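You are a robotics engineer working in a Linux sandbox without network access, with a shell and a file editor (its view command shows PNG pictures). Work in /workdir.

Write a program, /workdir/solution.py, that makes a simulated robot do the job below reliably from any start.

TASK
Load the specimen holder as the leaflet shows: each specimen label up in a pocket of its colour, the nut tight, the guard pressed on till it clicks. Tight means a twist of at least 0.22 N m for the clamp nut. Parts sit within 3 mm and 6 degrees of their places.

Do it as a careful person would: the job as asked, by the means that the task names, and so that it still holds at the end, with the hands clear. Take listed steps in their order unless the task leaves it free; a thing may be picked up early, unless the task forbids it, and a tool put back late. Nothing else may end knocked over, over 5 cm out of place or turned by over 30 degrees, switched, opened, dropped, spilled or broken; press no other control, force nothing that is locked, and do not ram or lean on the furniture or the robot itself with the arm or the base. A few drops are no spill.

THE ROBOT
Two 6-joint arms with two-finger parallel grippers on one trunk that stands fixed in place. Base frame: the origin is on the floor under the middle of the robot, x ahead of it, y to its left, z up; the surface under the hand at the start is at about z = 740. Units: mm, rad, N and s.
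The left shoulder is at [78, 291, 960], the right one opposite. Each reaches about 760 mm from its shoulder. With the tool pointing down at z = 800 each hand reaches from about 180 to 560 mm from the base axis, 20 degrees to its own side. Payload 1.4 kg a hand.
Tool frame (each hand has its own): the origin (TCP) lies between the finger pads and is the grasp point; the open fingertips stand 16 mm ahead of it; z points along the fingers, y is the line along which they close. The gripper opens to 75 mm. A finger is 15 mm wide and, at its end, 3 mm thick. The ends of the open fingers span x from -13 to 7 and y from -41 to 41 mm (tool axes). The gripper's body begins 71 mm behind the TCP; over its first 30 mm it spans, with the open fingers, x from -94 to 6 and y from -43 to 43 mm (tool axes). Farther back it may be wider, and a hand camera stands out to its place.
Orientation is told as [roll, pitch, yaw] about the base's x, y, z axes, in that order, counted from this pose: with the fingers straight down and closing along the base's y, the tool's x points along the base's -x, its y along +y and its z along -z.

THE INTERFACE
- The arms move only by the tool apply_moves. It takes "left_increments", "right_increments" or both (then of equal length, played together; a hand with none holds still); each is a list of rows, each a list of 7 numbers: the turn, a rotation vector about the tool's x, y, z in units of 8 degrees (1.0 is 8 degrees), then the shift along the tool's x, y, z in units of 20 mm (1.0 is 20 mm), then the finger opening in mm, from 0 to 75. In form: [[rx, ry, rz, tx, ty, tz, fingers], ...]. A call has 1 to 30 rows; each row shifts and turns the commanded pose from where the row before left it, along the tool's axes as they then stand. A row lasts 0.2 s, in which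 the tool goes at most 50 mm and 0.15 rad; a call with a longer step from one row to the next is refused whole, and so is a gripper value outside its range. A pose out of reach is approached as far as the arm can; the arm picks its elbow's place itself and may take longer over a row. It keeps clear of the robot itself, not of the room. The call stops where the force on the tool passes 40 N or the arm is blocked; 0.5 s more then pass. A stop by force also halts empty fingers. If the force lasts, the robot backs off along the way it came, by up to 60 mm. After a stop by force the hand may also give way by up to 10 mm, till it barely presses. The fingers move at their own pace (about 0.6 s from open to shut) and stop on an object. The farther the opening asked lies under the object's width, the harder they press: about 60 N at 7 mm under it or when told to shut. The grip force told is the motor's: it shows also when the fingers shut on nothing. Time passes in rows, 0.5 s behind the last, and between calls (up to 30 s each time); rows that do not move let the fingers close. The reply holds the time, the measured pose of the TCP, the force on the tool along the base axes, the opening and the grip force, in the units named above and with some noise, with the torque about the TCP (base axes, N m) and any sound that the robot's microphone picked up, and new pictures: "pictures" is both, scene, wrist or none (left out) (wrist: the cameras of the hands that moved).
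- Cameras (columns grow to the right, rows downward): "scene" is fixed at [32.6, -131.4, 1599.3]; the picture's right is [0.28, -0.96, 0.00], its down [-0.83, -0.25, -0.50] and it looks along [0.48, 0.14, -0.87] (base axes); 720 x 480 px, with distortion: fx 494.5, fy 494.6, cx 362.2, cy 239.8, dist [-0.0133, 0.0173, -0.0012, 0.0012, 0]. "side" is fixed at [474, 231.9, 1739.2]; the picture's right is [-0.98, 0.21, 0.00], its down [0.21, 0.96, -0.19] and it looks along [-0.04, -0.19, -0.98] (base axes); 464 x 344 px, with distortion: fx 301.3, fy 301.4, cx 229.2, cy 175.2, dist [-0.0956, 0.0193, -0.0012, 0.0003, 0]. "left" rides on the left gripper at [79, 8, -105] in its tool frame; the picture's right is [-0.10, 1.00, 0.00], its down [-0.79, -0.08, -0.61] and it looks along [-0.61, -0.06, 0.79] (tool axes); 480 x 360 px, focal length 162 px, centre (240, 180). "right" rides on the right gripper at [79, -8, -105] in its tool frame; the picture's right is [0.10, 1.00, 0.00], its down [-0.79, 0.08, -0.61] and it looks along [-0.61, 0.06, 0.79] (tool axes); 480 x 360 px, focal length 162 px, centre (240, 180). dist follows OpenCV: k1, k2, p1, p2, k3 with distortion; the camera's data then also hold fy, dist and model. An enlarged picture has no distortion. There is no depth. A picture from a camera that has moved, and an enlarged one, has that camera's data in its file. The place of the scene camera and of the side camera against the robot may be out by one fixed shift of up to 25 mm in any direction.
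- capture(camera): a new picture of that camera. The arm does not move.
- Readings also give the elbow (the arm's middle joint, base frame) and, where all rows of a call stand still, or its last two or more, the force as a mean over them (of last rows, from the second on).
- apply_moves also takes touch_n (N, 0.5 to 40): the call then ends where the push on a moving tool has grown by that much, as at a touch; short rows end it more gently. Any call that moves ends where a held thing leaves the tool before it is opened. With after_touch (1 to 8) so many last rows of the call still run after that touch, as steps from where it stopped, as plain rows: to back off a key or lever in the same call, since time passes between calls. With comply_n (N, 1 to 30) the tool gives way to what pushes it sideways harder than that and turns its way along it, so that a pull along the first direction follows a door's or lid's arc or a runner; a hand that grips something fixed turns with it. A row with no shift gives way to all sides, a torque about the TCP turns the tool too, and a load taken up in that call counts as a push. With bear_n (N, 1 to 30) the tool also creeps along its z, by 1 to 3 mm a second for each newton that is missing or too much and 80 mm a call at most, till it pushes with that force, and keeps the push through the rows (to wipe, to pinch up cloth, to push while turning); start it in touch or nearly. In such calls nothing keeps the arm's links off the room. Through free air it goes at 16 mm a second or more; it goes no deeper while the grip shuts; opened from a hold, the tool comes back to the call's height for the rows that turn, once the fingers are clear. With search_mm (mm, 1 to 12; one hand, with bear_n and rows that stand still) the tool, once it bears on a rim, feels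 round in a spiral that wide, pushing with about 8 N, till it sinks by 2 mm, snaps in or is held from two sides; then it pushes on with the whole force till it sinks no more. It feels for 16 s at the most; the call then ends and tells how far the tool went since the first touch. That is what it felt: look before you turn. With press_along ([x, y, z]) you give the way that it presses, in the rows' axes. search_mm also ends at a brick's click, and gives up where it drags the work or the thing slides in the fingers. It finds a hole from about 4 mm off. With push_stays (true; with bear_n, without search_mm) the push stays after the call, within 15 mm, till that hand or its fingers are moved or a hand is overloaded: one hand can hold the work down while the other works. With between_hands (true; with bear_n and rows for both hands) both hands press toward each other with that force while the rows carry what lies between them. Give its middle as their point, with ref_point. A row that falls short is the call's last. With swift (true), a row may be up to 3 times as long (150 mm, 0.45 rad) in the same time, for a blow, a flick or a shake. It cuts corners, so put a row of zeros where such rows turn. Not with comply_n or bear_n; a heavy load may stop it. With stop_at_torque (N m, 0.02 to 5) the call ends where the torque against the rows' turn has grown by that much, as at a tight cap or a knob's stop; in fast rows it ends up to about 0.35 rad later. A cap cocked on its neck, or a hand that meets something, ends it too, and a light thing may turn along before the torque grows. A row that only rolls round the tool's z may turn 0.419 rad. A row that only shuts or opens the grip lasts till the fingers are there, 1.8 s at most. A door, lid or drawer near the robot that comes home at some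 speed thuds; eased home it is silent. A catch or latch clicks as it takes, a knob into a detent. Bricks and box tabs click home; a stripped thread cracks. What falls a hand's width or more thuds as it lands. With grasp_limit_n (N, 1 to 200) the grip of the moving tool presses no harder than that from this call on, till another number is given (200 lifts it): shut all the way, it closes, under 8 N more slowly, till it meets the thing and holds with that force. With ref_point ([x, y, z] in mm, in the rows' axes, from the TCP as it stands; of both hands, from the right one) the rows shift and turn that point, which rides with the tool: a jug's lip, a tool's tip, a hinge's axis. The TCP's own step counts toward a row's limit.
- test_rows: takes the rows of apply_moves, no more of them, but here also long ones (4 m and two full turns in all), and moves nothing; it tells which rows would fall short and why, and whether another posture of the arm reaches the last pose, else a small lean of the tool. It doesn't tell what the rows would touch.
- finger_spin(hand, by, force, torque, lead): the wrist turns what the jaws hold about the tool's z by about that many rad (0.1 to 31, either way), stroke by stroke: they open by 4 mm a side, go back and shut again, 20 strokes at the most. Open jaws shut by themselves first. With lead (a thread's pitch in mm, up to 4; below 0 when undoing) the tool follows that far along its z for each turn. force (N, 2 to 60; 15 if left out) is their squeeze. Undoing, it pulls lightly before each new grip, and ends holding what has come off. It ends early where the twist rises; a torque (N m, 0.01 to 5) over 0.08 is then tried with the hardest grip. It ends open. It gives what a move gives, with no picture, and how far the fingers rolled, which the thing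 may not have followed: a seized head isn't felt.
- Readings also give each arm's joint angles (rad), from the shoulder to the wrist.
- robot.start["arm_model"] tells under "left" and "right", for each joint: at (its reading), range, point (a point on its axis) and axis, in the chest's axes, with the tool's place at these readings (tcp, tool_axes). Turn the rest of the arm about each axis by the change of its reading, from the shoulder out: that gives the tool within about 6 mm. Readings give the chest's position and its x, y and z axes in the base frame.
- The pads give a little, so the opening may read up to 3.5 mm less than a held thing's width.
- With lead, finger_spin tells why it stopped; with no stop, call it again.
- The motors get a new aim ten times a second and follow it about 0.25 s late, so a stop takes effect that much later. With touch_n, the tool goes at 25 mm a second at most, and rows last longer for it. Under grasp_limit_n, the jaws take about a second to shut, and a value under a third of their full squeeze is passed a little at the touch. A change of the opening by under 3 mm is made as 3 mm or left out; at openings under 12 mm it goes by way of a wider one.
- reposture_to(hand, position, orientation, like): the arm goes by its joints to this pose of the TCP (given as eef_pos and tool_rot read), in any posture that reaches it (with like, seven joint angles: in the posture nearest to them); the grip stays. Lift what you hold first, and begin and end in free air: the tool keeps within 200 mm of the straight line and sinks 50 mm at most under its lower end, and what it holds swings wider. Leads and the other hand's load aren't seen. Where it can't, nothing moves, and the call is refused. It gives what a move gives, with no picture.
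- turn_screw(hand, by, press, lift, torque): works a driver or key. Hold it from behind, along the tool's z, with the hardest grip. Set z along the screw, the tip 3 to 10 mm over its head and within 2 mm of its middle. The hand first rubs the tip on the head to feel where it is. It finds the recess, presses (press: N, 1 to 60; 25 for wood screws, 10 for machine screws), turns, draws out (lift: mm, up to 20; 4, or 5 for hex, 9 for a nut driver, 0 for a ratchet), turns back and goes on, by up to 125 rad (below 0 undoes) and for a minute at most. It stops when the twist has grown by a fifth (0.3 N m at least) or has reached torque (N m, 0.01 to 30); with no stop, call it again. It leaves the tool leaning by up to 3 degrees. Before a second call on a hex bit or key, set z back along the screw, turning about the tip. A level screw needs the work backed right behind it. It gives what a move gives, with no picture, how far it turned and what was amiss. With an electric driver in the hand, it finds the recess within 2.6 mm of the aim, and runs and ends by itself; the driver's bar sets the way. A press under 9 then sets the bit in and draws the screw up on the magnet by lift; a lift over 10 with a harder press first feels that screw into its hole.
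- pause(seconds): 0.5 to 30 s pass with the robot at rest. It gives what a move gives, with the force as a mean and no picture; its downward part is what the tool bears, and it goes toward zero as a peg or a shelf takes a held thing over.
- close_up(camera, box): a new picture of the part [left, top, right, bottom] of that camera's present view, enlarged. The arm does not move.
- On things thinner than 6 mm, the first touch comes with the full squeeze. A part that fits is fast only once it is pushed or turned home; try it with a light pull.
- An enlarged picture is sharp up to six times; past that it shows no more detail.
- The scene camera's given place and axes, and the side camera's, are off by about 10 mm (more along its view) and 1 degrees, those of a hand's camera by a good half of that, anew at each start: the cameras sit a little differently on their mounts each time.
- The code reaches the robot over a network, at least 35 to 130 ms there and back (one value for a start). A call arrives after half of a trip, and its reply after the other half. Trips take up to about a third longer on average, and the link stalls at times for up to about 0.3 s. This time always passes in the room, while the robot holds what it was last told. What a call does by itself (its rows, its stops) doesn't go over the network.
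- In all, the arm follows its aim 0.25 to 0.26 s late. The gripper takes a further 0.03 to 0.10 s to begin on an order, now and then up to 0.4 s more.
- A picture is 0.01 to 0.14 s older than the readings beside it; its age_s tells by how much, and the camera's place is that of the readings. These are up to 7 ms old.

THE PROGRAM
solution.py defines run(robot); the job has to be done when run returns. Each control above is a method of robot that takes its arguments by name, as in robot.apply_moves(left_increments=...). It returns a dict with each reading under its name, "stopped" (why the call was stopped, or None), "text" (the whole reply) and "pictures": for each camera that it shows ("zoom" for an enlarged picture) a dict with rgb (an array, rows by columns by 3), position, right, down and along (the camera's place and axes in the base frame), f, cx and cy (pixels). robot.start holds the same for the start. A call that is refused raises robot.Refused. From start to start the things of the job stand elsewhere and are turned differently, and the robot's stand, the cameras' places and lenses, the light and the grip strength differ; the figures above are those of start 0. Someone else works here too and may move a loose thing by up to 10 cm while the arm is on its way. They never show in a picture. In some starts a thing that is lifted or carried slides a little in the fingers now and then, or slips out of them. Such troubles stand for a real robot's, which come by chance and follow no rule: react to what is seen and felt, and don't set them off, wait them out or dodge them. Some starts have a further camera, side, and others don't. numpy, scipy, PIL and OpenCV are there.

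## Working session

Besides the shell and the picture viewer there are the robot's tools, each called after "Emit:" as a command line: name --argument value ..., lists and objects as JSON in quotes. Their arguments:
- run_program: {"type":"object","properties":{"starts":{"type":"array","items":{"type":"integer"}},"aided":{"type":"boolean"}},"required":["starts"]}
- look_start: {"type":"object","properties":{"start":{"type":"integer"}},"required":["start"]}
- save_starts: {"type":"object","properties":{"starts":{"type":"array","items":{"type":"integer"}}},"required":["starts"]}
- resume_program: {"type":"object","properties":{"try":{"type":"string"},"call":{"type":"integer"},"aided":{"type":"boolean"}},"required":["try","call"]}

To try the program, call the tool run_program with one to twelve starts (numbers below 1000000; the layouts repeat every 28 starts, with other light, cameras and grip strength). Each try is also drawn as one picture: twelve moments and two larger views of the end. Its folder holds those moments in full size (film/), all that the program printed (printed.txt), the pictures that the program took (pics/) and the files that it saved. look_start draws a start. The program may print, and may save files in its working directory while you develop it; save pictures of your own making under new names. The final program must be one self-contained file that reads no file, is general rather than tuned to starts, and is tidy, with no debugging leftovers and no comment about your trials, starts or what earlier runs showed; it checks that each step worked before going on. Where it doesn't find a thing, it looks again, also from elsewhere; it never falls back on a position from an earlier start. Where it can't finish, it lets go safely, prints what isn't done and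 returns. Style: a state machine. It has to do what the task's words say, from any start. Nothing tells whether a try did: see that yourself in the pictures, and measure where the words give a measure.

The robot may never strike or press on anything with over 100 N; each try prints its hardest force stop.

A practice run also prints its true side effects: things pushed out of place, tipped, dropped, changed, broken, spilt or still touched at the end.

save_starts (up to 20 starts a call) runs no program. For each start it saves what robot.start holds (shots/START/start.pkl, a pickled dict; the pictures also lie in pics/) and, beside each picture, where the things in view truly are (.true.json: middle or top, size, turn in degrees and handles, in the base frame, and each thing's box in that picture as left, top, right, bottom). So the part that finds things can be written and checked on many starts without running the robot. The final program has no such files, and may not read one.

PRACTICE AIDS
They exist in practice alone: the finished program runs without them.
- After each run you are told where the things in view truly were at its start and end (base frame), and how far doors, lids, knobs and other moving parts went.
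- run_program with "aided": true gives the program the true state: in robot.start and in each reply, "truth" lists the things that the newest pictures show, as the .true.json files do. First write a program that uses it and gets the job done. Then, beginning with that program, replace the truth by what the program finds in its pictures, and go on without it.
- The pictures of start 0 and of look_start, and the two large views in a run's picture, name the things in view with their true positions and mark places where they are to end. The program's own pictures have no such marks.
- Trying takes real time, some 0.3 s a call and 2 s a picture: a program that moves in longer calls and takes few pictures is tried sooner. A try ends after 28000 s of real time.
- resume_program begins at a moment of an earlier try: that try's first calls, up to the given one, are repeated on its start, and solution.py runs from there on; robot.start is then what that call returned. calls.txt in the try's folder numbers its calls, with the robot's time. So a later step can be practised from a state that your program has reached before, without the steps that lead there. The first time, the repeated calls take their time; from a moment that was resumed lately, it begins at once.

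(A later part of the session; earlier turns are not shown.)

```bash
cd /workdir && cat src/g_world.py src/h_plan.py
```

```text
# ----------------------------------------------------------------------------
# What is known of the room, and how pictures add to it
# ----------------------------------------------------------------------------

ON_TABLE = np.array([0.002, 0.002, 0.3, 60.0, 60.0, 0.3])
GRASP_POINT = np.array([0.0, 0.0, 11.0])
NUDGE = np.array([0.06, 0.06, 0.08, 5.0, 5.0, 4.0])


def box(xs, ys, zs):
    return np.array([[x, y, z] for x in xs for y in ys for z in zs], float)


def hand_pieces(opening):
    """The gripper and its camera as convex pieces, in the tool's frame."""
    g = opening / 2
    sections = [box((back, front), (g, g + thick), (z,))
                for z, back, front, thick in ((16, -4, 7, 3), (-6, -24, 7, 9), (-40, -56, 6, 28), (-58, -78, 6, 36))]
    fingers = [np.vstack(pair) * [1, way, 1] for pair in zip(sections, sections[1:]) for way in (-1, 1)]
    camera = carry(pose(rotm([0, -0.66, 0]), [79, 0, -105]), box((-8, 8), (-22, 22), (-32, 0)))
    return fingers + [box((-85, 0), (-48, 48), (-71, -58)), box((-94, 6), (-43, 43), (-101, -71)),
                      box((-80, -8), (-36, 36), (-190, -101)), camera]


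def link_pieces(arm):
    joints = carry(arm.footing(), arm.chain.frames(arm.q + arm.error())[2])
    corners = 38 * box(*[(-1, 1)] * 3)
    return [np.vstack([a + corners, b + corners]) for a, b in zip(joints[:4], joints[1:5])]


class Camera:
    def __init__(self, name, start, belief, arm=None):
        self.name, self.arm, self.lens = name, arm, View(start["pictures"][name])
        if arm:
            self.mount = belief.add(inv(arm.told) @ self.lens.told, [0.012] * 3 + [5.0] * 3)
        else:
            self.mount = belief.add(self.lens.told, [0.018] * 3 + [18.0, 18.0, 25.0])
        self.unknowns = [self.mount] + (arm.unknowns if arm else [])
        self.white, self.calibrated = None, False

    def pose(self):
        return self.arm.tool() @ self.mount.value if self.arm else self.mount.value

    def frame(self, points):
        """The box of the camera's picture that just holds these points."""
        size = np.array([self.lens.width, self.lens.height])
        pixels = self.lens.image(carry(inv(self.pose()), points)).clip(0, size)
        half = size / 2 * np.clip((np.ptp(pixels, axis=0) / size).max(), 1 / 5, 1)
        middle = np.clip((pixels.min(0) + pixels.max(0)) / 2, half, size - half)
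        return [int(round(v)) for v in (*(middle - half), *(middle + half))]


class Part:
    """place is the part's pose on its parent: the arm that holds it, the part that it sits on, or None for the table."""

    def __init__(self, name, place):
        self.name, self.kind, self.place = name, KINDS[name], place
        self.parent, self.grip, self.failed_moves = None, None, []
        self.sightings, self.pin_votes = {}, np.zeros(2)

    @property
    def held(self):
        return isinstance(self.parent, Arm)

    @property
    def unknowns(self):
        return [self.place] + (self.parent.unknowns if self.parent else [])

    @property
    def sure(self):
        """Whether it has been seen from two places at least and, if it is the plate, its pins as well."""
        return len(self.sightings) > 1 and (self.name != "plate" or np.ptp(self.pin_votes) > 0.2)

    @property
    def pin_yaw(self):
        return self.pin_votes.argmax() * np.pi / 2

    def pose(self):
        return self.parent.pose() @ self.place.value if self.parent else self.place.value

    def hull(self, margin=0.0):
        radius = self.kind.radius * (1.4 if self.name == "plate" else 1.0) + margin
        rings = [circle(radius, z, count=12) for z in (-margin, self.kind.solids[0][2])]
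        return carry(self.pose(), np.vstack(rings + [(self.kind.height + margin) * UP]))


class World:
    def __init__(self, robot):
        self.robot, self.belief = robot, Belief()
        self.arms = {hand: Arm(robot, hand, self.belief) for hand in ("left", "right")}
        self.cameras = {name: Camera(name, robot.start, self.belief, self.arms.get(name))
                        for name in ("scene", "side", "left", "right") if name in robot.start["pictures"]}
        self.parts, self.cleared = [], [np.array([[200.0, -40], [200, 40], [300, 0]])]

    def all(self, name):
        """The parts of a kind: those in hand or in place, and then the ones seen most often."""
        parts = [part for part in self.parts if part.name == name and part.sightings]
        return sorted(parts, key=lambda p: (p.parent is None, not p.sure, -sum(p.sightings.values())))[:KINDS[name].number]

    def one(self, name):
        return next(iter(self.all(name)), None)

    def known(self):
        return [part for name in KINDS for part in self.all(name)]

    def missing(self):
        return [name for name, kind in KINDS.items() if sum(part.sure for part in self.all(name)) < kind.number]

    def attach(self, part, parent, sigmas, adjust=lambda T: T):
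        """Hands a part over to a new parent; adjust tells how that changes its pose on the parent."""
        self.belief.redefine(part.place, lambda: adjust(inv(parent.pose()) @ part.pose() if parent else part.pose()),
                             part.unknowns + (parent.unknowns if parent else []), sigmas)
        part.parent = parent

    def lose(self, part):
        """Takes a part to be anywhere on the table round about, until it is seen again."""
        T = part.pose()
        self.attach(part, None, ON_TABLE, lambda _: standing(T[0, 3], T[1, 3], TABLE, yaw_of(T)))
        part.sightings = {}

    def look(self, camera, points=None):
        """A new picture, enlarged on these points if they are given, with the robot masked in it."""
        if points is None:
            view = View(self.robot.capture(camera=camera.name)["pictures"][camera.name], camera.white)
            camera.white = view.white
        else:
            view = View(self.robot.close_up(camera=camera.name, box=camera.frame(points))["pictures"]["zoom"], camera.white)
        view.camera = camera
        return self.masked(view)

    def masked(self, view):
        view.T, view.hidden[:] = view.camera.pose(), 0
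        for arm in self.arms.values():
            own = arm is view.camera.arm
            for piece in [carry(arm.tool(), piece) for piece in hand_pieces(arm.opening)] + ([] if own else link_pieces(arm)):
                points = carry(inv(view.T), piece)
                if points[:, 2].min() > 20:
                    view.cover(points, view.hidden, 0.006 * view.f[0] + 1)
        return view

    def take(self, view, predict, unknowns, fit, size, period=2 * np.pi, trial=False):
        """Feeds a fit to the filter, allowing for the errors of the model; or only tells how unlikely it is."""
        T, doubt = self.belief.doubt(predict, unknowns)
        yaw = yaw_of(inv(fit.T) @ T)
        D = standing(0, 0, 0, yaw - wrap(yaw, period) if period else yaw)
        seen, M = fit.T @ D, np.kron(np.eye(2), D[:3, :3])
        eye = inv(seen)[:3, 3]
        pixels, across = view.f[0] * size / norm(eye), 0.15 + 0.3 * norm(eye) / view.f[0]
        floor = np.diag([0.004 + 0.4 / pixels] * 2 + [0.003 + 0.3 / pixels if period else 10.0] + [across] * 3) ** 2
        floor[3:, 3:] += np.outer(eye, eye) * (0.002 + 0.3 / pixels) ** 2
        soften = np.linalg.inv(np.eye(6) + M.T @ fit.info @ M @ floor)
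        information, pull = soften @ M.T @ fit.info @ M, soften @ M.T @ fit.pull
        if trial:
            miss = twist(inv(seen) @ T)
            return miss @ np.linalg.solve(np.eye(6) + information @ doubt, information @ miss)
        self.belief.update(predict, unknowns, seen, information, pull)
        view.T = view.camera.pose()

    def take_part(self, view, part, fit, trial=False):
        return self.take(view, lambda: inv(view.camera.pose()) @ part.pose(), view.camera.unknowns + part.unknowns,
                         fit, part.kind.radius, part.kind.period, trial)

    def calibrate(self, arm):
        """Finds where the hand's camera sits from the fingers that it shows."""
        camera = self.cameras[arm.hand]
        view = self.look(camera, carry(arm.tool(), box((-40, 10), (-62, 62), (-30, 30))))
        view.hidden[:] = 0
        T, doubt = self.belief.doubt(lambda: inv(camera.mount.value), [camera.mount])
        spread = np.sqrt(np.trace(doubt[3:, 3:])) * view.f[0] / norm(T[:3, 3])
        fit = Fit(view, fingers_shape(arm.opening), T).slide(1.6 * spread + 3).refine(doubt * 2, (0.4 * spread + 4, 8, 5, 3), T)
        if fit.support > 0.7:
            self.take(view, lambda: inv(camera.mount.value), [camera.mount], fit, 40.0)
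        return fit.support > 0.7

    def outline_of(self, part):
        """The part's shape, less what the parts around it hide."""
        back = inv(part.pose())
        others = [(carry(back, other.pose()[:3, 3]), other.kind.solids) for other in self.known() if other is not part]

        def shape(o):
            part.kind.shape(o)
            if part.name == "plate" and part.sure:
                pins_shape(o, part.pin_yaw)
            for centre, solids in others:
                for radius, low, high in solids if norm(centre) < 220 else ():
                    o.solid(radius, centre[2] + low, centre[2] + high, centre[:2])
        return shape

    def measure(self, view, part, support=0.65):
        """Fits a part where it should be or, failing that, a little way off. Tells whether it was found."""
        expected, doubt = self.belief.doubt(lambda: inv(view.camera.pose()) @ part.pose(), view.camera.unknowns + part.unknowns)
        nudge = NUDGE * ([0.03, 0.03, 1, 1, 1, 0.1] if part.parent is None else 1)
        guesses, fits = [(expected, 0.1 * nudge), (expected, nudge)], []
        for angle in (-0.18, 0.18, -0.36, 0.36) if part.held else ():
            guesses.append((expected @ inv(part.place.value) @ turned(part.place.value, [0, angle, 0], GRASP_POINT), nudge))
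        for T, extra in guesses:
            wide = 1.5 * doubt + np.diag(extra) ** 2
            spread = view.f[0] / norm(T[:3, 3]) * np.sqrt(np.linalg.eigvalsh(wide[3:, 3:])[-1])
            fit = Fit(view, self.outline_of(part), T)
            if T[2, 3] < 40 or len(fit.lay_out()[0]) < 10:
                return False
            fit.slide(2.5 * spread + 2)
            if part.name == "nut":
                fit.spin(rad(np.arange(-9, 12, 3.75)))
                T = T @ standing(0, 0, 0, yaw_of(inv(T) @ fit.T))
            fits.append(fit.refine(wide, (min(0.5 * spread, 10) + 3, 4, 3), T))
            if fit.support > (0.85 if len(fits) < 2 else 0.72):
                break
        fit = max(fits, key=lambda f: f.support + 0.1 * (f is fits[0]))
        if fit.support < support or fit.count < 20:
            return False
        if self.take_part(view, part, fit, trial=True) > 30:
            self.belief.loosen(part.place, np.hypot(nudge, twist(inv(expected) @ fit.T) * (part.parent is not None)))
        self.take_part(view, part, fit)
        self.note(view, part, fit)
        return True

    def note(self, view, part, fit):
        part.sightings[tuple(np.rint(view.told[:3, 3] / 70))] = fit.support
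        if part.name == "plate" and not any(other.name == "disc" and other.parent for other in self.parts):
            self.count_pins(view, part)

    def count_pins(self, view, plate):
        """Votes for the two sides of the plate that show a bright dot with dark all round it."""
        T, level = inv(view.T) @ plate.pose(), view.maps[..., LUM].copy()
        for k in range(4):
            centre = PIN_OFFSET * rotm([0, 0, k * np.pi / 2])[:2, 0]
            dot, ring = (view.image(carry(T, circle(radius, PIN_TOP - 1, centre, 12))) for radius in (1.5, 11.0))
            if view.shows(dot).all():
                plate.pin_votes[k % 2] += max(0.0, sample(level, dot[None]).max() - np.percentile(sample(level, ring[None]), 80) - 0.05)

    def search(self, view):
        """Looks a picture over for parts that stand on the table, and matches them with the known ones."""
        for part in self.known():
            if part.held or part.parent and self.one("plate"):
                view.cover(carry(inv(view.T), part.hull(3.0)), view.hidden, 2.0)
        for _ in range(2):
            doubt = self.belief.doubt(view.camera.pose, view.camera.unknowns)[1]
            tilt, before = np.sqrt(np.linalg.eigvalsh(doubt[:3, :3])[-1]) + 0.003, view.T
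            found, waiting = spot(view, tilt), [part for part in self.parts if part.parent is None]
            if tilt < 0.03:
                break
            self.match(view, [sighting for sighting in found if sighting[0] != "guard"], list(waiting))
            if norm(rotv(before[:3, :3].T @ view.T[:3, :3])) < 0.02:
                break
        for name, fit in self.match(view, found, waiting):
            x, y = view.at_height(view.image(fit.T[:3, 3]), TABLE)[:2]
            if all(norm(other.pose()[:2, 3] - (x, y)) > other.kind.radius + 5 for other in self.known()
                   if other.sure or other.kind.radius > KINDS[name].radius):
                part = Part(name, self.belief.add(standing(x, y, TABLE, yaw_of(view.T @ fit.T)), ON_TABLE))
                self.parts.append(part)
                self.take_part(view, part, fit)
                self.note(view, part, fit)

    def match(self, view, found, parts):
        """Takes in the sightings that agree with known parts, the surest first, and returns the others."""
        found = list(found)
        for _ in range(len(found)):
            cost = np.array([[min(self.take_part(view, part, fit, trial=True), 40) if part.name == name else 40
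                              for part in parts] for name, fit in found]).reshape(len(found), len(parts))
            pairs = [(i, j) for i, j in zip(*linear_sum_assignment(cost)) if cost[i, j] < 40]
            if not pairs:
                break
            i, j = min(pairs, key=lambda pair: cost[pair] + 15 * parts[pair[1]].kind.number - parts[pair[1]].kind.radius / 5)
            part, fit = parts.pop(j), found.pop(i)[1]
            self.take_part(view, part, fit)
            self.note(view, part, fit)
        return found


# ----------------------------------------------------------------------------
# Planning: how to hold a part, and how to get there
# ----------------------------------------------------------------------------

TILTS, AZIMUTHS = rad(np.arange(-10, 71, 5)), rad(np.arange(0, 360, 10))
PLATFORM_FRONT, PLATFORM_TOP = 135.0, 905.0
SPARE_OPENING = 18.0


def hand_points(opening):
    """Points all over the hand, in the tool's frame, and the room that each needs."""
    share = np.linspace(0, 1, 5)
    blend = np.stack([1 - share, share], 1)
    skin = np.abs(box(*[share - 0.5] * 3)).max(1) > 0.49
    points = np.vstack([np.einsum("ia,jb,kc,abcx->ijkx", blend, blend, blend, piece.reshape(2, 2, 2, 3)).reshape(-1, 3)[skin]
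                        for piece in hand_pieces(opening)])
    return points, 1.0 + 0.06 * (16 - points[:, 2])


def hold_pose(position, grip, tilt, azimuth):
    """The tool's pose for holding an upright part whose underside is at this position."""
    T = tool_pose(position, azimuth, tilt)
    return shifted(T, (grip[1] + 5 * np.cos(tilt) + max(7 * np.sin(tilt), -4 * np.sin(tilt))) * UP - T[:3, :3] @ GRASP_POINT)


def within_reach(arm, T, margin=0.06):
    """The pose, drawn back toward the arm's foot as far as it takes."""
    inward = unit((arm.chain.points[0] - T[:3, 3]) * [1, 1, 0])
    for distance in np.arange(0, 200, 4.0):
        if arm.solve(shifted(T, distance * inward), margin) is not None:
            return shifted(T, distance * inward)
    raise Trouble(f"the {arm.hand} arm cannot get near that place")


class Room:
    """The obstacles as they are known now. Beyond the area that the parts take up there may be unknown ones."""

    def __init__(self, world, without=None):
        self.world = world
        parts = [part for part in world.known() if not part.held]
        self.things = [(inv(part.pose()), part.name == "plate", part.kind.solids) for part in parts if part is not without]
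        corners = np.vstack([part.hull()[:, :2] for part in parts if part.sure] + world.cleared)
        self.corners = cv2.convexHull(corners.astype(np.float32))[:, 0].astype(float)
        sides = np.roll(self.corners, -1, 0) - self.corners
        self.normals = sides[:, ::-1] * [1, -1] / norm(sides, axis=1)[:, None]

    def outside(self, points):
        return (points[:, :2] @ self.normals.T - (self.corners * self.normals).sum(1)).max(1)

    def gaps(self, points):
        """How far each point is from the table, the robot's platform and the parts."""
        gaps = np.minimum(points[:, 2] - TABLE, np.maximum(points[:, 0] - PLATFORM_FRONT, points[:, 2] - PLATFORM_TOP))
        low, high = points.min(0) - 150, points.max(0) + 150
        for back, square, solids in self.things:
            centre = -back[:3, 3] @ back[:3, :3]
            if (centre > low).all() and (centre < high).all():
                x, y, z = carry(back, points).T
                across = np.maximum(np.abs(x), np.abs(y)) if square else np.hypot(x, y)
                for radius, _, top in solids + ([(PIN_OFFSET + 4, 0, PIN_TOP)] if square else []):
                    gaps = np.minimum(gaps, np.maximum(across - radius, z - top))
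        return gaps

    def strain(self, arm, T, hand, slack=0.0):
        """How awkward a pose of the tool is; infinite if it is out of reach or blocked."""
        q = arm.solve(T, 0.03 - 0.005 * slack)
        if q is None:
            return np.inf
        points, needed = carry(T, hand[0]), hand[1]
        spare = self.gaps(points) - needed + slack
        if spare.min() < 0:
            return np.inf
        stray = self.outside(points[::3]) - 18 - 92 * np.clip((points[::3, 2] - TABLE - 95) / 30, 0, 1)
        tilt = np.arccos(np.clip(-T[2, 2], -1, 1))
        return (((tilt - rad(10)) / rad(22)) ** 2 + (q[5] / rad(70)) ** 2 + 5 * np.exp(-arm.chain.margin(q) / 0.12)
                + 4 * np.exp(-(spare + 2 * np.maximum(4 - needed, 0) * 2).min() / 5) + (max(stray.max(), 0) / 10) ** 2)

    def strains(self, arm, position, grip):
        """The strain of holding a part there, for each tilt and azimuth."""
        hand, bearing = hand_points(grip[0] + SPARE_OPENING), heading(position - arm.chain.points[0])
        table = np.full((len(TILTS), len(AZIMUTHS)), np.inf)
        if norm((position - arm.chain.points[0])[:2]) < 790:
            for k in np.flatnonzero(np.abs(wrap(AZIMUTHS - bearing)) < rad(95)):
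                table[:, k] = [self.strain(arm, hold_pose(position, grip, tilt, AZIMUTHS[k]), hand) for tilt in TILTS]
        return table

    def sweep(self, arm, position, grip, tilts):
        """The tilt that lets the hand go farthest round a part, and the azimuths of that stroke, clockwise."""
        hand, bearing = hand_points(grip[0] + 14), heading(position - arm.chain.points[0])
        azimuths, best = bearing + rad(np.arange(100, -101, -5)), (-np.inf, None, [])
        for tilt in tilts:
            strains = np.array([self.strain(arm, hold_pose(position, grip, tilt, azimuth), hand) for azimuth in azimuths])
            runs = np.cumsum(strains > min(strains.min(), 12) + 5)
            usable = (runs == runs[strains.argmin()]) & (strains <= min(strains.min(), 12) + 5)
            if usable.any() and usable.sum() - strains[usable].mean() > best[0]:
                best = usable.sum() - strains[usable].mean(), tilt, azimuths[usable]
        return best[1:]

    def free_places(self, radius, near, count):
        """Places on the table, among the parts, with room for a part of this radius; those by the given point first."""
        places = np.append(GROUND[::6, ::6].reshape(-1, 2), np.full((GROUND[::6, ::6].size // 2, 1), TABLE), 1)
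        spare = -self.outside(places) + 10
        for back, square, solids in self.things:
            x, y, _ = np.abs(carry(back, places)).T
            gap = np.hypot(np.maximum(x - PLATE_HALF, 0), np.maximum(y - PLATE_HALF, 0)) if square else np.hypot(x, y) - solids[0][0]
            spare = np.minimum(spare, gap - 12)
        spare = np.minimum(spare, places[:, 0] - 230 + radius) - radius
        chosen = []
        for i in np.argsort(norm(places[:, :2] - near[:2], axis=1) - 2 * np.minimum(spare, 20)):
            if spare[i] > 0 and len(chosen) < count and all(norm(places[i] - other) > 55 for other in chosen):
                chosen.append(places[i])
        return chosen

    def way(self, arm, goal, held=None):
        """Joint angles that lead up, across and down to the goal, as low as is safe."""
        points = hand_points(max(arm.opening, arm.jaws))[0][::2]
        if held:
            points = np.vstack([points, carry(inv(arm.tool()), held.hull())])
        start = arm.tool()
        for level in np.arange(min(start[2, 3], goal[2, 3]), 1100, 15.0):
            ends = [within_reach(arm, shifted(T, (level - T[2, 3]) * UP)) if level > T[2, 3] else T for T in (start, goal)]
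            across = line(arm, *ends, 30.0)
            swept = np.vstack([carry(arm.tool(q), points) for q in across])
            if self.gaps(swept).min() > 16 and (swept[self.outside(swept) > 50, 2] > TABLE + 115).all():
                up, down = line(arm, start, ends[0], 20.0), line(arm, ends[1], goal, 20.0)
                return up + up[-1:] + across[1:] + down[:1] * (len(down) > 1) + down
        raise Trouble(f"there is no free way for the {arm.hand} arm")


def line(arm, A, B, pace):
    """Joint angles that take the tool from one pose to another along a straight line."""
    first, last = arm.solve(A, -1.0), arm.solve(B)
    if first is None or last is None:
        raise Trouble(f"that place is out of the {arm.hand} arm's reach")
    count = int(np.ceil(max(norm(B[:3, 3] - A[:3, 3]), 260 * np.abs(last - first).max()) / pace))
    path = [first]
    for s in (np.arange(count) + 1) / max(count, 1):
        eased = first + s * (last - first)
        q = arm.solve(pose(arm.tool(eased)[:3, :3], (1 - s) * A[:3, 3] + s * B[:3, 3]))
        path.append(eased if q is None else q)
    return path


class Move:
    """One way to carry a part: with which arm, grip and tilt, from which azimuth, and to which pose."""

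    def __init__(self, cost, arm=None, grip=None, tilt=0.0, azimuth=0.0, target=None, final=True):
        self.cost, self.arm, self.grip, self.tilt, self.azimuth = cost, arm, grip, tilt, azimuth
        self.target, self.final = target, final


class Planner:
    def __init__(self, world, part):
        self.part, self.tables = part, {}
        self.before, self.after = Room(world), Room(world, without=part)
        self.ways = [(arm, grip) for arm in world.arms.values() for grip in part.kind.grips]

    def table(self, arm, grip, T):
        key = arm.hand, grip, tuple(T[:3, 3])
        if key not in self.tables:
            here = np.allclose(T[:3, 3], self.part.pose()[:3, 3])
            table = (self.before if here else self.after).strains(arm, T[:3, 3], grip) + 2.0 * self.part.kind.grips.index(grip)
            for move in self.part.failed_moves:
                if here and move.arm is arm:
                    table += 6 * np.exp(-((TILTS[:, None] - move.tilt) / 0.25) ** 2 - (wrap(AZIMUTHS - move.azimuth) / 0.6) ** 2)
            self.tables[key] = table
        return self.tables[key]

    def direct(self, source, target):
        """The best single move. A round part may be turned at will, the disc only by half turns."""
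        best, turn = Move(np.inf), int(round((yaw_of(target) - yaw_of(source)) / AZIMUTHS[1]))
        for arm, grip in self.ways:
            picking = self.table(arm, grip, source)
            if np.isfinite(picking).any():
                placing = self.table(arm, grip, target)
                if self.part.kind.period:
                    placing = np.minimum(np.roll(placing, -turn, 1), np.roll(placing, len(AZIMUTHS) // 2 - turn, 1))
                total = picking + 1.5 * (placing if self.part.kind.period else placing.min(1, keepdims=True))
                i, k = np.unravel_index(total.argmin(), total.shape)
                if total[i, k] < best.cost:
                    best = Move(total[i, k], arm, grip, TILTS[i], AZIMUTHS[k], target)
        return best

    def plan(self, seats, detour):
        """The best move to one of the seats or, if that saves more than the cost of a detour, to a free place."""
        source = self.part.pose()
        best = min((self.direct(source, seat) for seat in seats), key=lambda move: move.cost)
        if best.cost < detour + 3:
            return best
        middle = np.array([400.0, 0.0, 0.0])
        radius, yaws = self.part.kind.radius, AZIMUTHS[:18] if self.part.kind.period else [0.0]
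        for place in self.after.free_places(radius, middle, 4) + self.after.free_places(radius, source[:3, 3] * 0.8 + middle * 0.2, 2):
            for yaw in yaws:
                stop = standing(*place, yaw_of(source) + yaw)
                first = self.direct(source, stop)
                if first.cost * 0.7 + detour < best.cost:
                    first.cost = 0.7 * first.cost + detour + min(self.direct(stop, seat).cost for seat in seats)
                    first.final = False
                    best = min(best, first, key=lambda move: move.cost)
        return best
```

```bash
cd /workdir && cat src/d_parts.py dev/hooks.py dev/watch.py
```

```text
# ----------------------------------------------------------------------------
# The parts. Each has its origin in the middle of its underside, z up; the plate's
# pins and the disc's holes lie on their x axes.
# ----------------------------------------------------------------------------

PLATE_HALF, PLATE_TOP, PIN_TOP, PIN_OFFSET = 85.0, 16.0, 26.0, 65.0
DISC_RADIUS, DISC_TOP, POST_TOP, STUD_TOP = 75.0, 12.0, 42.0, 68.0
POCKETS = [(colour, 50 * np.array([np.cos(rad(a)), np.sin(rad(a))]))
           for colour, a in (("black", 90), ("black", 270), ("green", 150), ("green", 330), ("red", 30), ("red", 210))]
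TINT = {"black": (LUM, 1), "green": (GREEN, -1), "red": (RED, -1)}


def steep(outline, height):
    return outline.eye[2] - height > norm(outline.eye[:2])


def specimen_shape(colour):
    channel, sign = TINT[colour]

    def shape(o):
        o.ring(7.0, 24.0, LUM, -1, count=28)
        o.ring(*((15.0, 23.0) if steep(o, 24) else (14.0, 24.0)), channel, sign, side="far")
        o.ring(15.0, 1.0, channel, sign, side="near")
        o.flanks(15.0, 1.0, 23.0, channel, sign)
    return shape


def guard_shape(o):
    o.ring(*((12.0, 18.0) if steep(o, 21) else (9.0, 21.0)), LUM, 1, side="far")
    o.ring(12.0, 0.0, LUM, 1, side="near")
    o.flanks(12.0, 0.0, 18.0, LUM, 1)


def nut_shape(o):
    a = np.arange(64) * 2 * np.pi / 64 + np.pi / 64
    radial = np.stack([np.cos(a), np.sin(a), 0 * a], 1)
    across = np.cross(UP, radial)
    radius, rise = 20.27 + 0.52 * np.cos(16 * a), -8.3 * np.sin(16 * a)
    tangent = across * radius[:, None] + radial * rise[:, None]
    points = radial * radius[:, None]
    facing = (radial * (o.eye - points)).sum(1) / norm(o.eye - points, axis=1)
    for keep, z in ((facing < -0.1, 13.1), (facing > 0.1, 3.0)):
        o.add(points[keep] + z * UP, tangent[keep] / 21, radial[keep], GOLD, -1)
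    o.flanks(20.6, 3.0, 13.0, GOLD, -1, count=3)
    o.ring(4.3, 14.0, GOLD, 1, count=20)


def pressure_plate_shape(o):
    o.ring(60.0, 6.0, LUM, 0, count=60, side="far")
    o.ring(60.0, 0.0, LUM, 1, count=60, side="near")
    o.ring(20.0, 19.0, LUM, 0, count=30)
    o.ring(13.5, 19.0, LUM, 0, count=30)
    o.solid(20.0, 6.0, 19.0)


def disc_shape(o):
    for colour, centre in POCKETS:
        channel, sign = TINT[colour]
        o.ring(20.35, DISC_TOP, channel, sign, centre, 24)
        o.ring(17.0, DISC_TOP, channel, -sign, centre, 16)
    o.ring(DISC_RADIUS, DISC_TOP, LUM, 0, count=48, side="far")
    for way in (-1, 1):
        o.ring(5.3, DISC_TOP, LUM, 1, (way * PIN_OFFSET, 0), 8)
    o.solid(13.0, DISC_TOP, POST_TOP)
    o.solid(4.0, POST_TOP, STUD_TOP)


def plate_shape(o):
    for k in range(4):
        R = rotm([0, 0, k * np.pi / 2])
        z = 0.5 if (o.eye - PLATE_HALF * R[:, 0]) @ R[:, 0] > 0 else PLATE_TOP - 0.5
        o.line(R @ [PLATE_HALF, -80, z], R @ [PLATE_HALF, 80, z], R[:, 0], LUM, 1, 40)


def pins_shape(o, yaw):
    for way in (-1, 1):
        o.ring(3.0, PIN_TOP, LUM, -1, way * PIN_OFFSET * rotm([0, 0, yaw])[:2, 0], 12)


def fingers_shape(opening):
    """The fingers' silhouette in the hand's camera, in the tool's frame."""
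    g = opening / 2
    edges = [((7, g + 0.6, 16), (7, g + 2.2, 16), UP, 4), ((5, g, 16), (-2, g, 16), (0, -1, 0), 6),
             ((-8.1, g, 13), (-32.1, g, -20), (0, -1, 0), 20), ((7, g + 3, 14), (6.5, g + 7, -6), (0, 1, 0), 12),
             ((6, g + 10.7, -16), (5.5, g + 19.6, -36), (0, 1, 0), 12)]

    def shape(o):
        for mirror in (np.array([1, 1, 1]), np.array([1, -1, 1])):
            for a, b, outward, count in edges:
                o.line(mirror * a, mirror * b, mirror * outward, LUM, 1, count)
    return shape


class Kind:
    """solids: upright cylinders (radius, low, high); grips: (width, height of the fingertips) of each way to hold it;
    period: the turn after which it looks the same, 0 if it is round."""

    def __init__(self, shape, solids, grips=(), period=0.0, weight=0.0, number=1):
        self.shape, self.solids, self.grips = shape, solids, grips
        self.period, self.weight, self.number = period, weight, number
        self.radius, self.height = solids[0][0], solids[-1][2]


KINDS = {
    "plate": Kind(plate_shape, [(PLATE_HALF, 0, PLATE_TOP)], period=np.pi / 2),
    "disc": Kind(disc_shape, [(DISC_RADIUS, 0, DISC_TOP), (13, DISC_TOP, POST_TOP), (4, POST_TOP, STUD_TOP)],
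                 [(26, 22), (8, 53)], period=np.pi, weight=4.5),
    "pressure plate": Kind(pressure_plate_shape, [(60, 0, 6), (20, 6, 19)], [(40, 8)], weight=2.5),
    "nut": Kind(nut_shape, [(21, 0, 14)], [(41, 2.5)], weight=1.0),
    "guard": Kind(guard_shape, [(12, 0, 21)], [(24, 6)]),
    **{colour: Kind(specimen_shape(colour), [(15, 0, 24)], [(30, 12.5)], number=2) for colour in TINT}}


# development only: recording, overlays, truth comparison
import pickle as _pk, os as _os, traceback as _tb
np.set_printoptions(precision=1, suppress=True, linewidth=200)
_NAME={'loading plate':'plate','holder disc':'disc','black specimen':'black','green specimen':'green','red specimen':'red','pressure plate':'pressure plate','clamp nut':'nut','thread guard':'guard'}
class Recorder:
    def __init__(s,robot):
        s.robot,s.start,s.Refused,s.log,s.n,s.truth,s.t=robot,robot.start,robot.Refused,[],0,[],0
        s.keep('start',{},robot.start)
    def keep(s,name,k,r):
        c=dict(r); c['pictures']={n:dict(p,rgb=cv2.imencode('.png',np.asarray(p['rgb'],np.uint8))[1]) for n,p in (r.get('pictures') or {}).items()}
        s.log.append((name,k,c)); s.t=r.get('t',s.t)
        if r.get('truth'): s.truth=r['truth']
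        if name!='start':
            for key in ('sound','heard','sounds'):
                if r.get(key): print(f'  [{s.n}] {key}:',r[key])
            if r.get('stopped'): print(f'  [{s.n}] stopped:',r['stopped'])
    def __getattr__(s,name):
        def call(**k):
            s.n+=1; r=getattr(s.robot,name)(**k); s.keep(name,k,r); return r
        return call
    def save(s):
        _pk.dump(s.log,open('rec.pkl','wb'))
_D={'fits':[],'view':None,'n':0,'robot':None,'save':True}
def _flush():
    v=_D['view']
    if v is not None and _D['save']:
        k=1.5 if v.width<600 else 1.0
        im=np.ascontiguousarray((255*(v.rgb[:,:,::-1]/255.)**0.7).astype(np.uint8))
        cs=cv2.findContours(v.hidden.copy(),cv2.RETR_LIST,cv2.CHAIN_APPROX_NONE)[0]; cv2.drawContours(im,cs,-1,(255,120,0),1)
        im=cv2.resize(im,None,fx=k,fy=k,interpolation=cv2.INTER_CUBIC)
        for f,took in _D['fits']:
            if not hasattr(f,'rows') or f.count<10: continue
            uv=v.image(carry(f.T,f.rows[:,:3]))
            for p,ok in zip(uv,f.found):
                cv2.circle(im,tuple(np.rint(((p.clip(-999,1999)+0.5)*k-0.5)*8).astype(int)),9,((255,255,0) if ok else (255,0,255)) if took else ((0,200,255) if ok else (0,0,255)),-1,cv2.LINE_AA,3)
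        if v.camera.arm: im=np.ascontiguousarray(im[::-1,::-1])
        cv2.putText(im,f"{_D['n']} {v.camera.name}",(4,16),0,0.55,(0,255,255),2)
        cv2.imwrite(f"o{_D['n']:03d}.jpg",im,[cv2.IMWRITE_JPEG_QUALITY,88])
    _D['view'],_D['fits']=None,[]
def _wrap(cls,name):
    def deco(f):
        old=getattr(cls,name); setattr(cls,name,lambda self,*a,**k: f(old,self,*a,**k))
    return deco
@_wrap(World,'look')
def _(old,self,*a,**k):
    _flush(); v=old(self,*a,**k); _D['view'],_D['n']=v,self.robot.n; return v
@_wrap(World,'take')
def _(old,self,view,predict,unknowns,fit,size,period=2*np.pi,trial=False):
    if not trial: _D['fits'].append((fit,True)); _D['took']=fit
    r=old(self,view,predict,unknowns,fit,size,period,trial)
    if trial: _D['chi']=r
    return r
@_wrap(Fit,'refine')
def _(old,self,*a,**k):
    _D['last']=self; return old(self,*a,**k)
@_wrap(World,'measure')
def _(old,self,view,part,*a,**k):
    T0=inv(view.camera.pose())@part.pose(); _D['last']=None; ok=old(self,view,part,*a,**k); f=_D['took'] if ok else _D['last']
    if not ok and f is not None: _D['fits'].append((f,False))
    d=view.T[:3,:3]@((inv(view.camera.pose())@part.pose())[:3,3]-T0[:3,3])
    print(f"  [{_D['n']}] {part.name}{'(held)' if part.held else ''}: "+(f"sup {f.support:.2f} n {f.count} " if f is not None else '')+(f"chi {_D['chi']:.0f} moved {d}" if ok else 'NOT FOUND'))
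    return ok
@_wrap(World,'calibrate')
def _(old,self,arm):
    m=self.cameras[arm.hand].mount; p=m.value.copy(); ok=old(self,arm)
    if not ok: _D['fits'].append((_D['last'],False))
    print(f"  [{_D['n']}] fingers {arm.hand} sup {_D['last'].support:.2f} mount {m.value[:3,3]} turn {np.degrees(rotv(p[:3,:3].T@m.value[:3,:3]))}")
    return ok
def report(world):
    best=world.known()
    for p in world.parts:
        T=p.pose(); print(f"PART {p.name} {T[:3,3]} yaw {np.degrees(yaw_of(T)):.1f} seen {len(p.sightings)}{'' if p in best else ' (spare)'}")
    print('pins',[p.pin_votes.round(2).tolist() for p in world.parts if p.name=='plate'],'missing',world.missing())

def _off(arm,goal,point):
    T=arm.tool(); return f"{carry(T,point)-carry(goal,point)} {np.degrees(norm(rotv(T[:3,:3]@goal[:3,:3].T))):.1f}deg"
@_wrap(Arm,'settle')
def _(old,self,goal,point,*a,**k):
    n=self.robot.n; b=_off(self,goal,point); r=old(self,goal,point,*a,**k)
    print(f"  [{self.robot.n}] settle {b}"+(f" -> {_off(self,goal,point)} in {self.robot.n-n}" if self.robot.n>n else '')); return r
@_wrap(Hands,'reach_for')
def _(old,self,part,move):
    print(f"PICK {part.name} {part.pose()[:2,3]} {move.arm.hand} grip {move.grip} tilt {np.degrees(move.tilt):.0f} az {np.degrees(move.azimuth):.0f} cost {move.cost:.1f} final {move.final} t {self.world.robot.t:.0f}")
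    old(self,part,move)
@_wrap(Hands,'bear_down')
def _(old,self,part,target,*a,**k):
    r=old(self,part,target,*a,**k); D=inv(target)@part.pose()
    print(f"  [{self.world.robot.n}] pressed {a}{k or ''}: off {part.pose()[:3,3]-target[:3,3]} lean {np.degrees(lean_of(D)):.1f} F {part.parent.force()}"); return r
class _Saver(_pk.Pickler):
    def persistent_id(s,o):
        if isinstance(o,Recorder): return ('robot',)
        if isinstance(o,Kind): return ('kind',[k for k,v in KINDS.items() if v is o][0])
        if isinstance(o,type) and globals().get(o.__name__) is o and o.__name__!='Rotation': return ('class',o.__name__)
        if isinstance(o,View): return ('lens',[n for n,c in _D['job'].world.cameras.items() if c.lens is o][0])
        if isinstance(o,dict) and o.get('pictures'): return ('reply',{k:v for k,v in o.items() if k!='pictures'})
def _checkpoint(job,name):
    if not _D['save']: return
    st=job.state; job.state=name
    with open(f"ck{job.world.robot.n:04d}.pkl",'wb') as f: _Saver(f).dump(job)
    job.state=st
def _restore(path,r):
    f=open(path,'rb'); start=_pk.load(open(_os.path.dirname(path)+'/start.pkl','rb')); _pk.dump(start,open('start.pkl','wb'))
    class L(_pk.Unpickler):
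        def persistent_load(s,p): return {'robot':lambda:r,'kind':lambda:KINDS[p[1]],'class':lambda:globals()[p[1]],'lens':lambda:View(start['pictures'][p[1]]),'reply':lambda:p[1]}[p[0]]()
    job=L(f).load(); job.state=getattr(job,job.state); r.n=int(path[-8:-4]); return job
def _trace(name):
    old=getattr(Job,name)
    def state(self):
        r=self.world.robot
        if name in CHECKPOINTS: _checkpoint(self,name)
        if name not in QUIET: print(f"== {name} [{r.n}] t {r.t:.0f}")
        nxt=old(self)
        if name=='search' and nxt.__name__=='choose' and self.arm is None: report(self.world)
        if name=='check': print('  seated',self.part.name,self.part.place.value[:3,3]-self.seat.place,np.degrees(lean_of(self.part.place.value)).round(1))
        return nxt
    state.__name__=name; setattr(Job,name,state)
CHECKPOINTS=('choose','place','regrip_nut'); QUIET=('choose','pick','place','check','insert','turn_nut','regrip_nut')
for _n,_f in list(vars(Job).items()):
    if callable(_f) and _f.__code__.co_argcount==1 and _n not in('run','marks') and not _n.startswith('_'): _trace(_n)
def dev_run(robot,limit=2400,resume=None,tweak=None):
    import sys,io
    dog=_watchdog(limit); r=_D['robot']=Recorder(robot); t0=time.process_time(); out=sys.stdout; log=sys.stdout=io.StringIO()
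    try:
        if resume: job=_restore(resume,r)
        else:
            job=Job(r)
            if _D['save']: _pk.dump({'pictures':{k:dict(v) for k,v in robot.start['pictures'].items()}},open('start.pkl','wb'))
        _D['job']=job
        if tweak: tweak(job)
        job.run()
    except BaseException: print('CRASH',_tb.format_exc()[-1200:])
    finally:
        sys.stdout=out; dog.cancel(); _flush(); r.save(); text=log.getvalue(); open('log.txt','w').write(text)
        if 'CRASH' in text: print(text[text.index('CRASH'):])
        print('\n'.join([l for l in text.split('\n') if l[:1].isalpha() and not l.startswith(('PICK','PART','pins','STROKE','CRASH'))][-14:]))
        print(f'calls {r.n} t {r.t:.0f} cpu {time.process_time()-t0:.0f}')
import threading as _th, ctypes as _ct
class Watchdog(BaseException):
    pass
def _watchdog(limit):
    main=_th.current_thread().ident
    t=_th.Timer(limit,lambda: _ct.pythonapi.PyThreadState_SetAsyncExc(_ct.c_ulong(main),_ct.py_object(Watchdog))); t.daemon=True; t.start()
    return t
```

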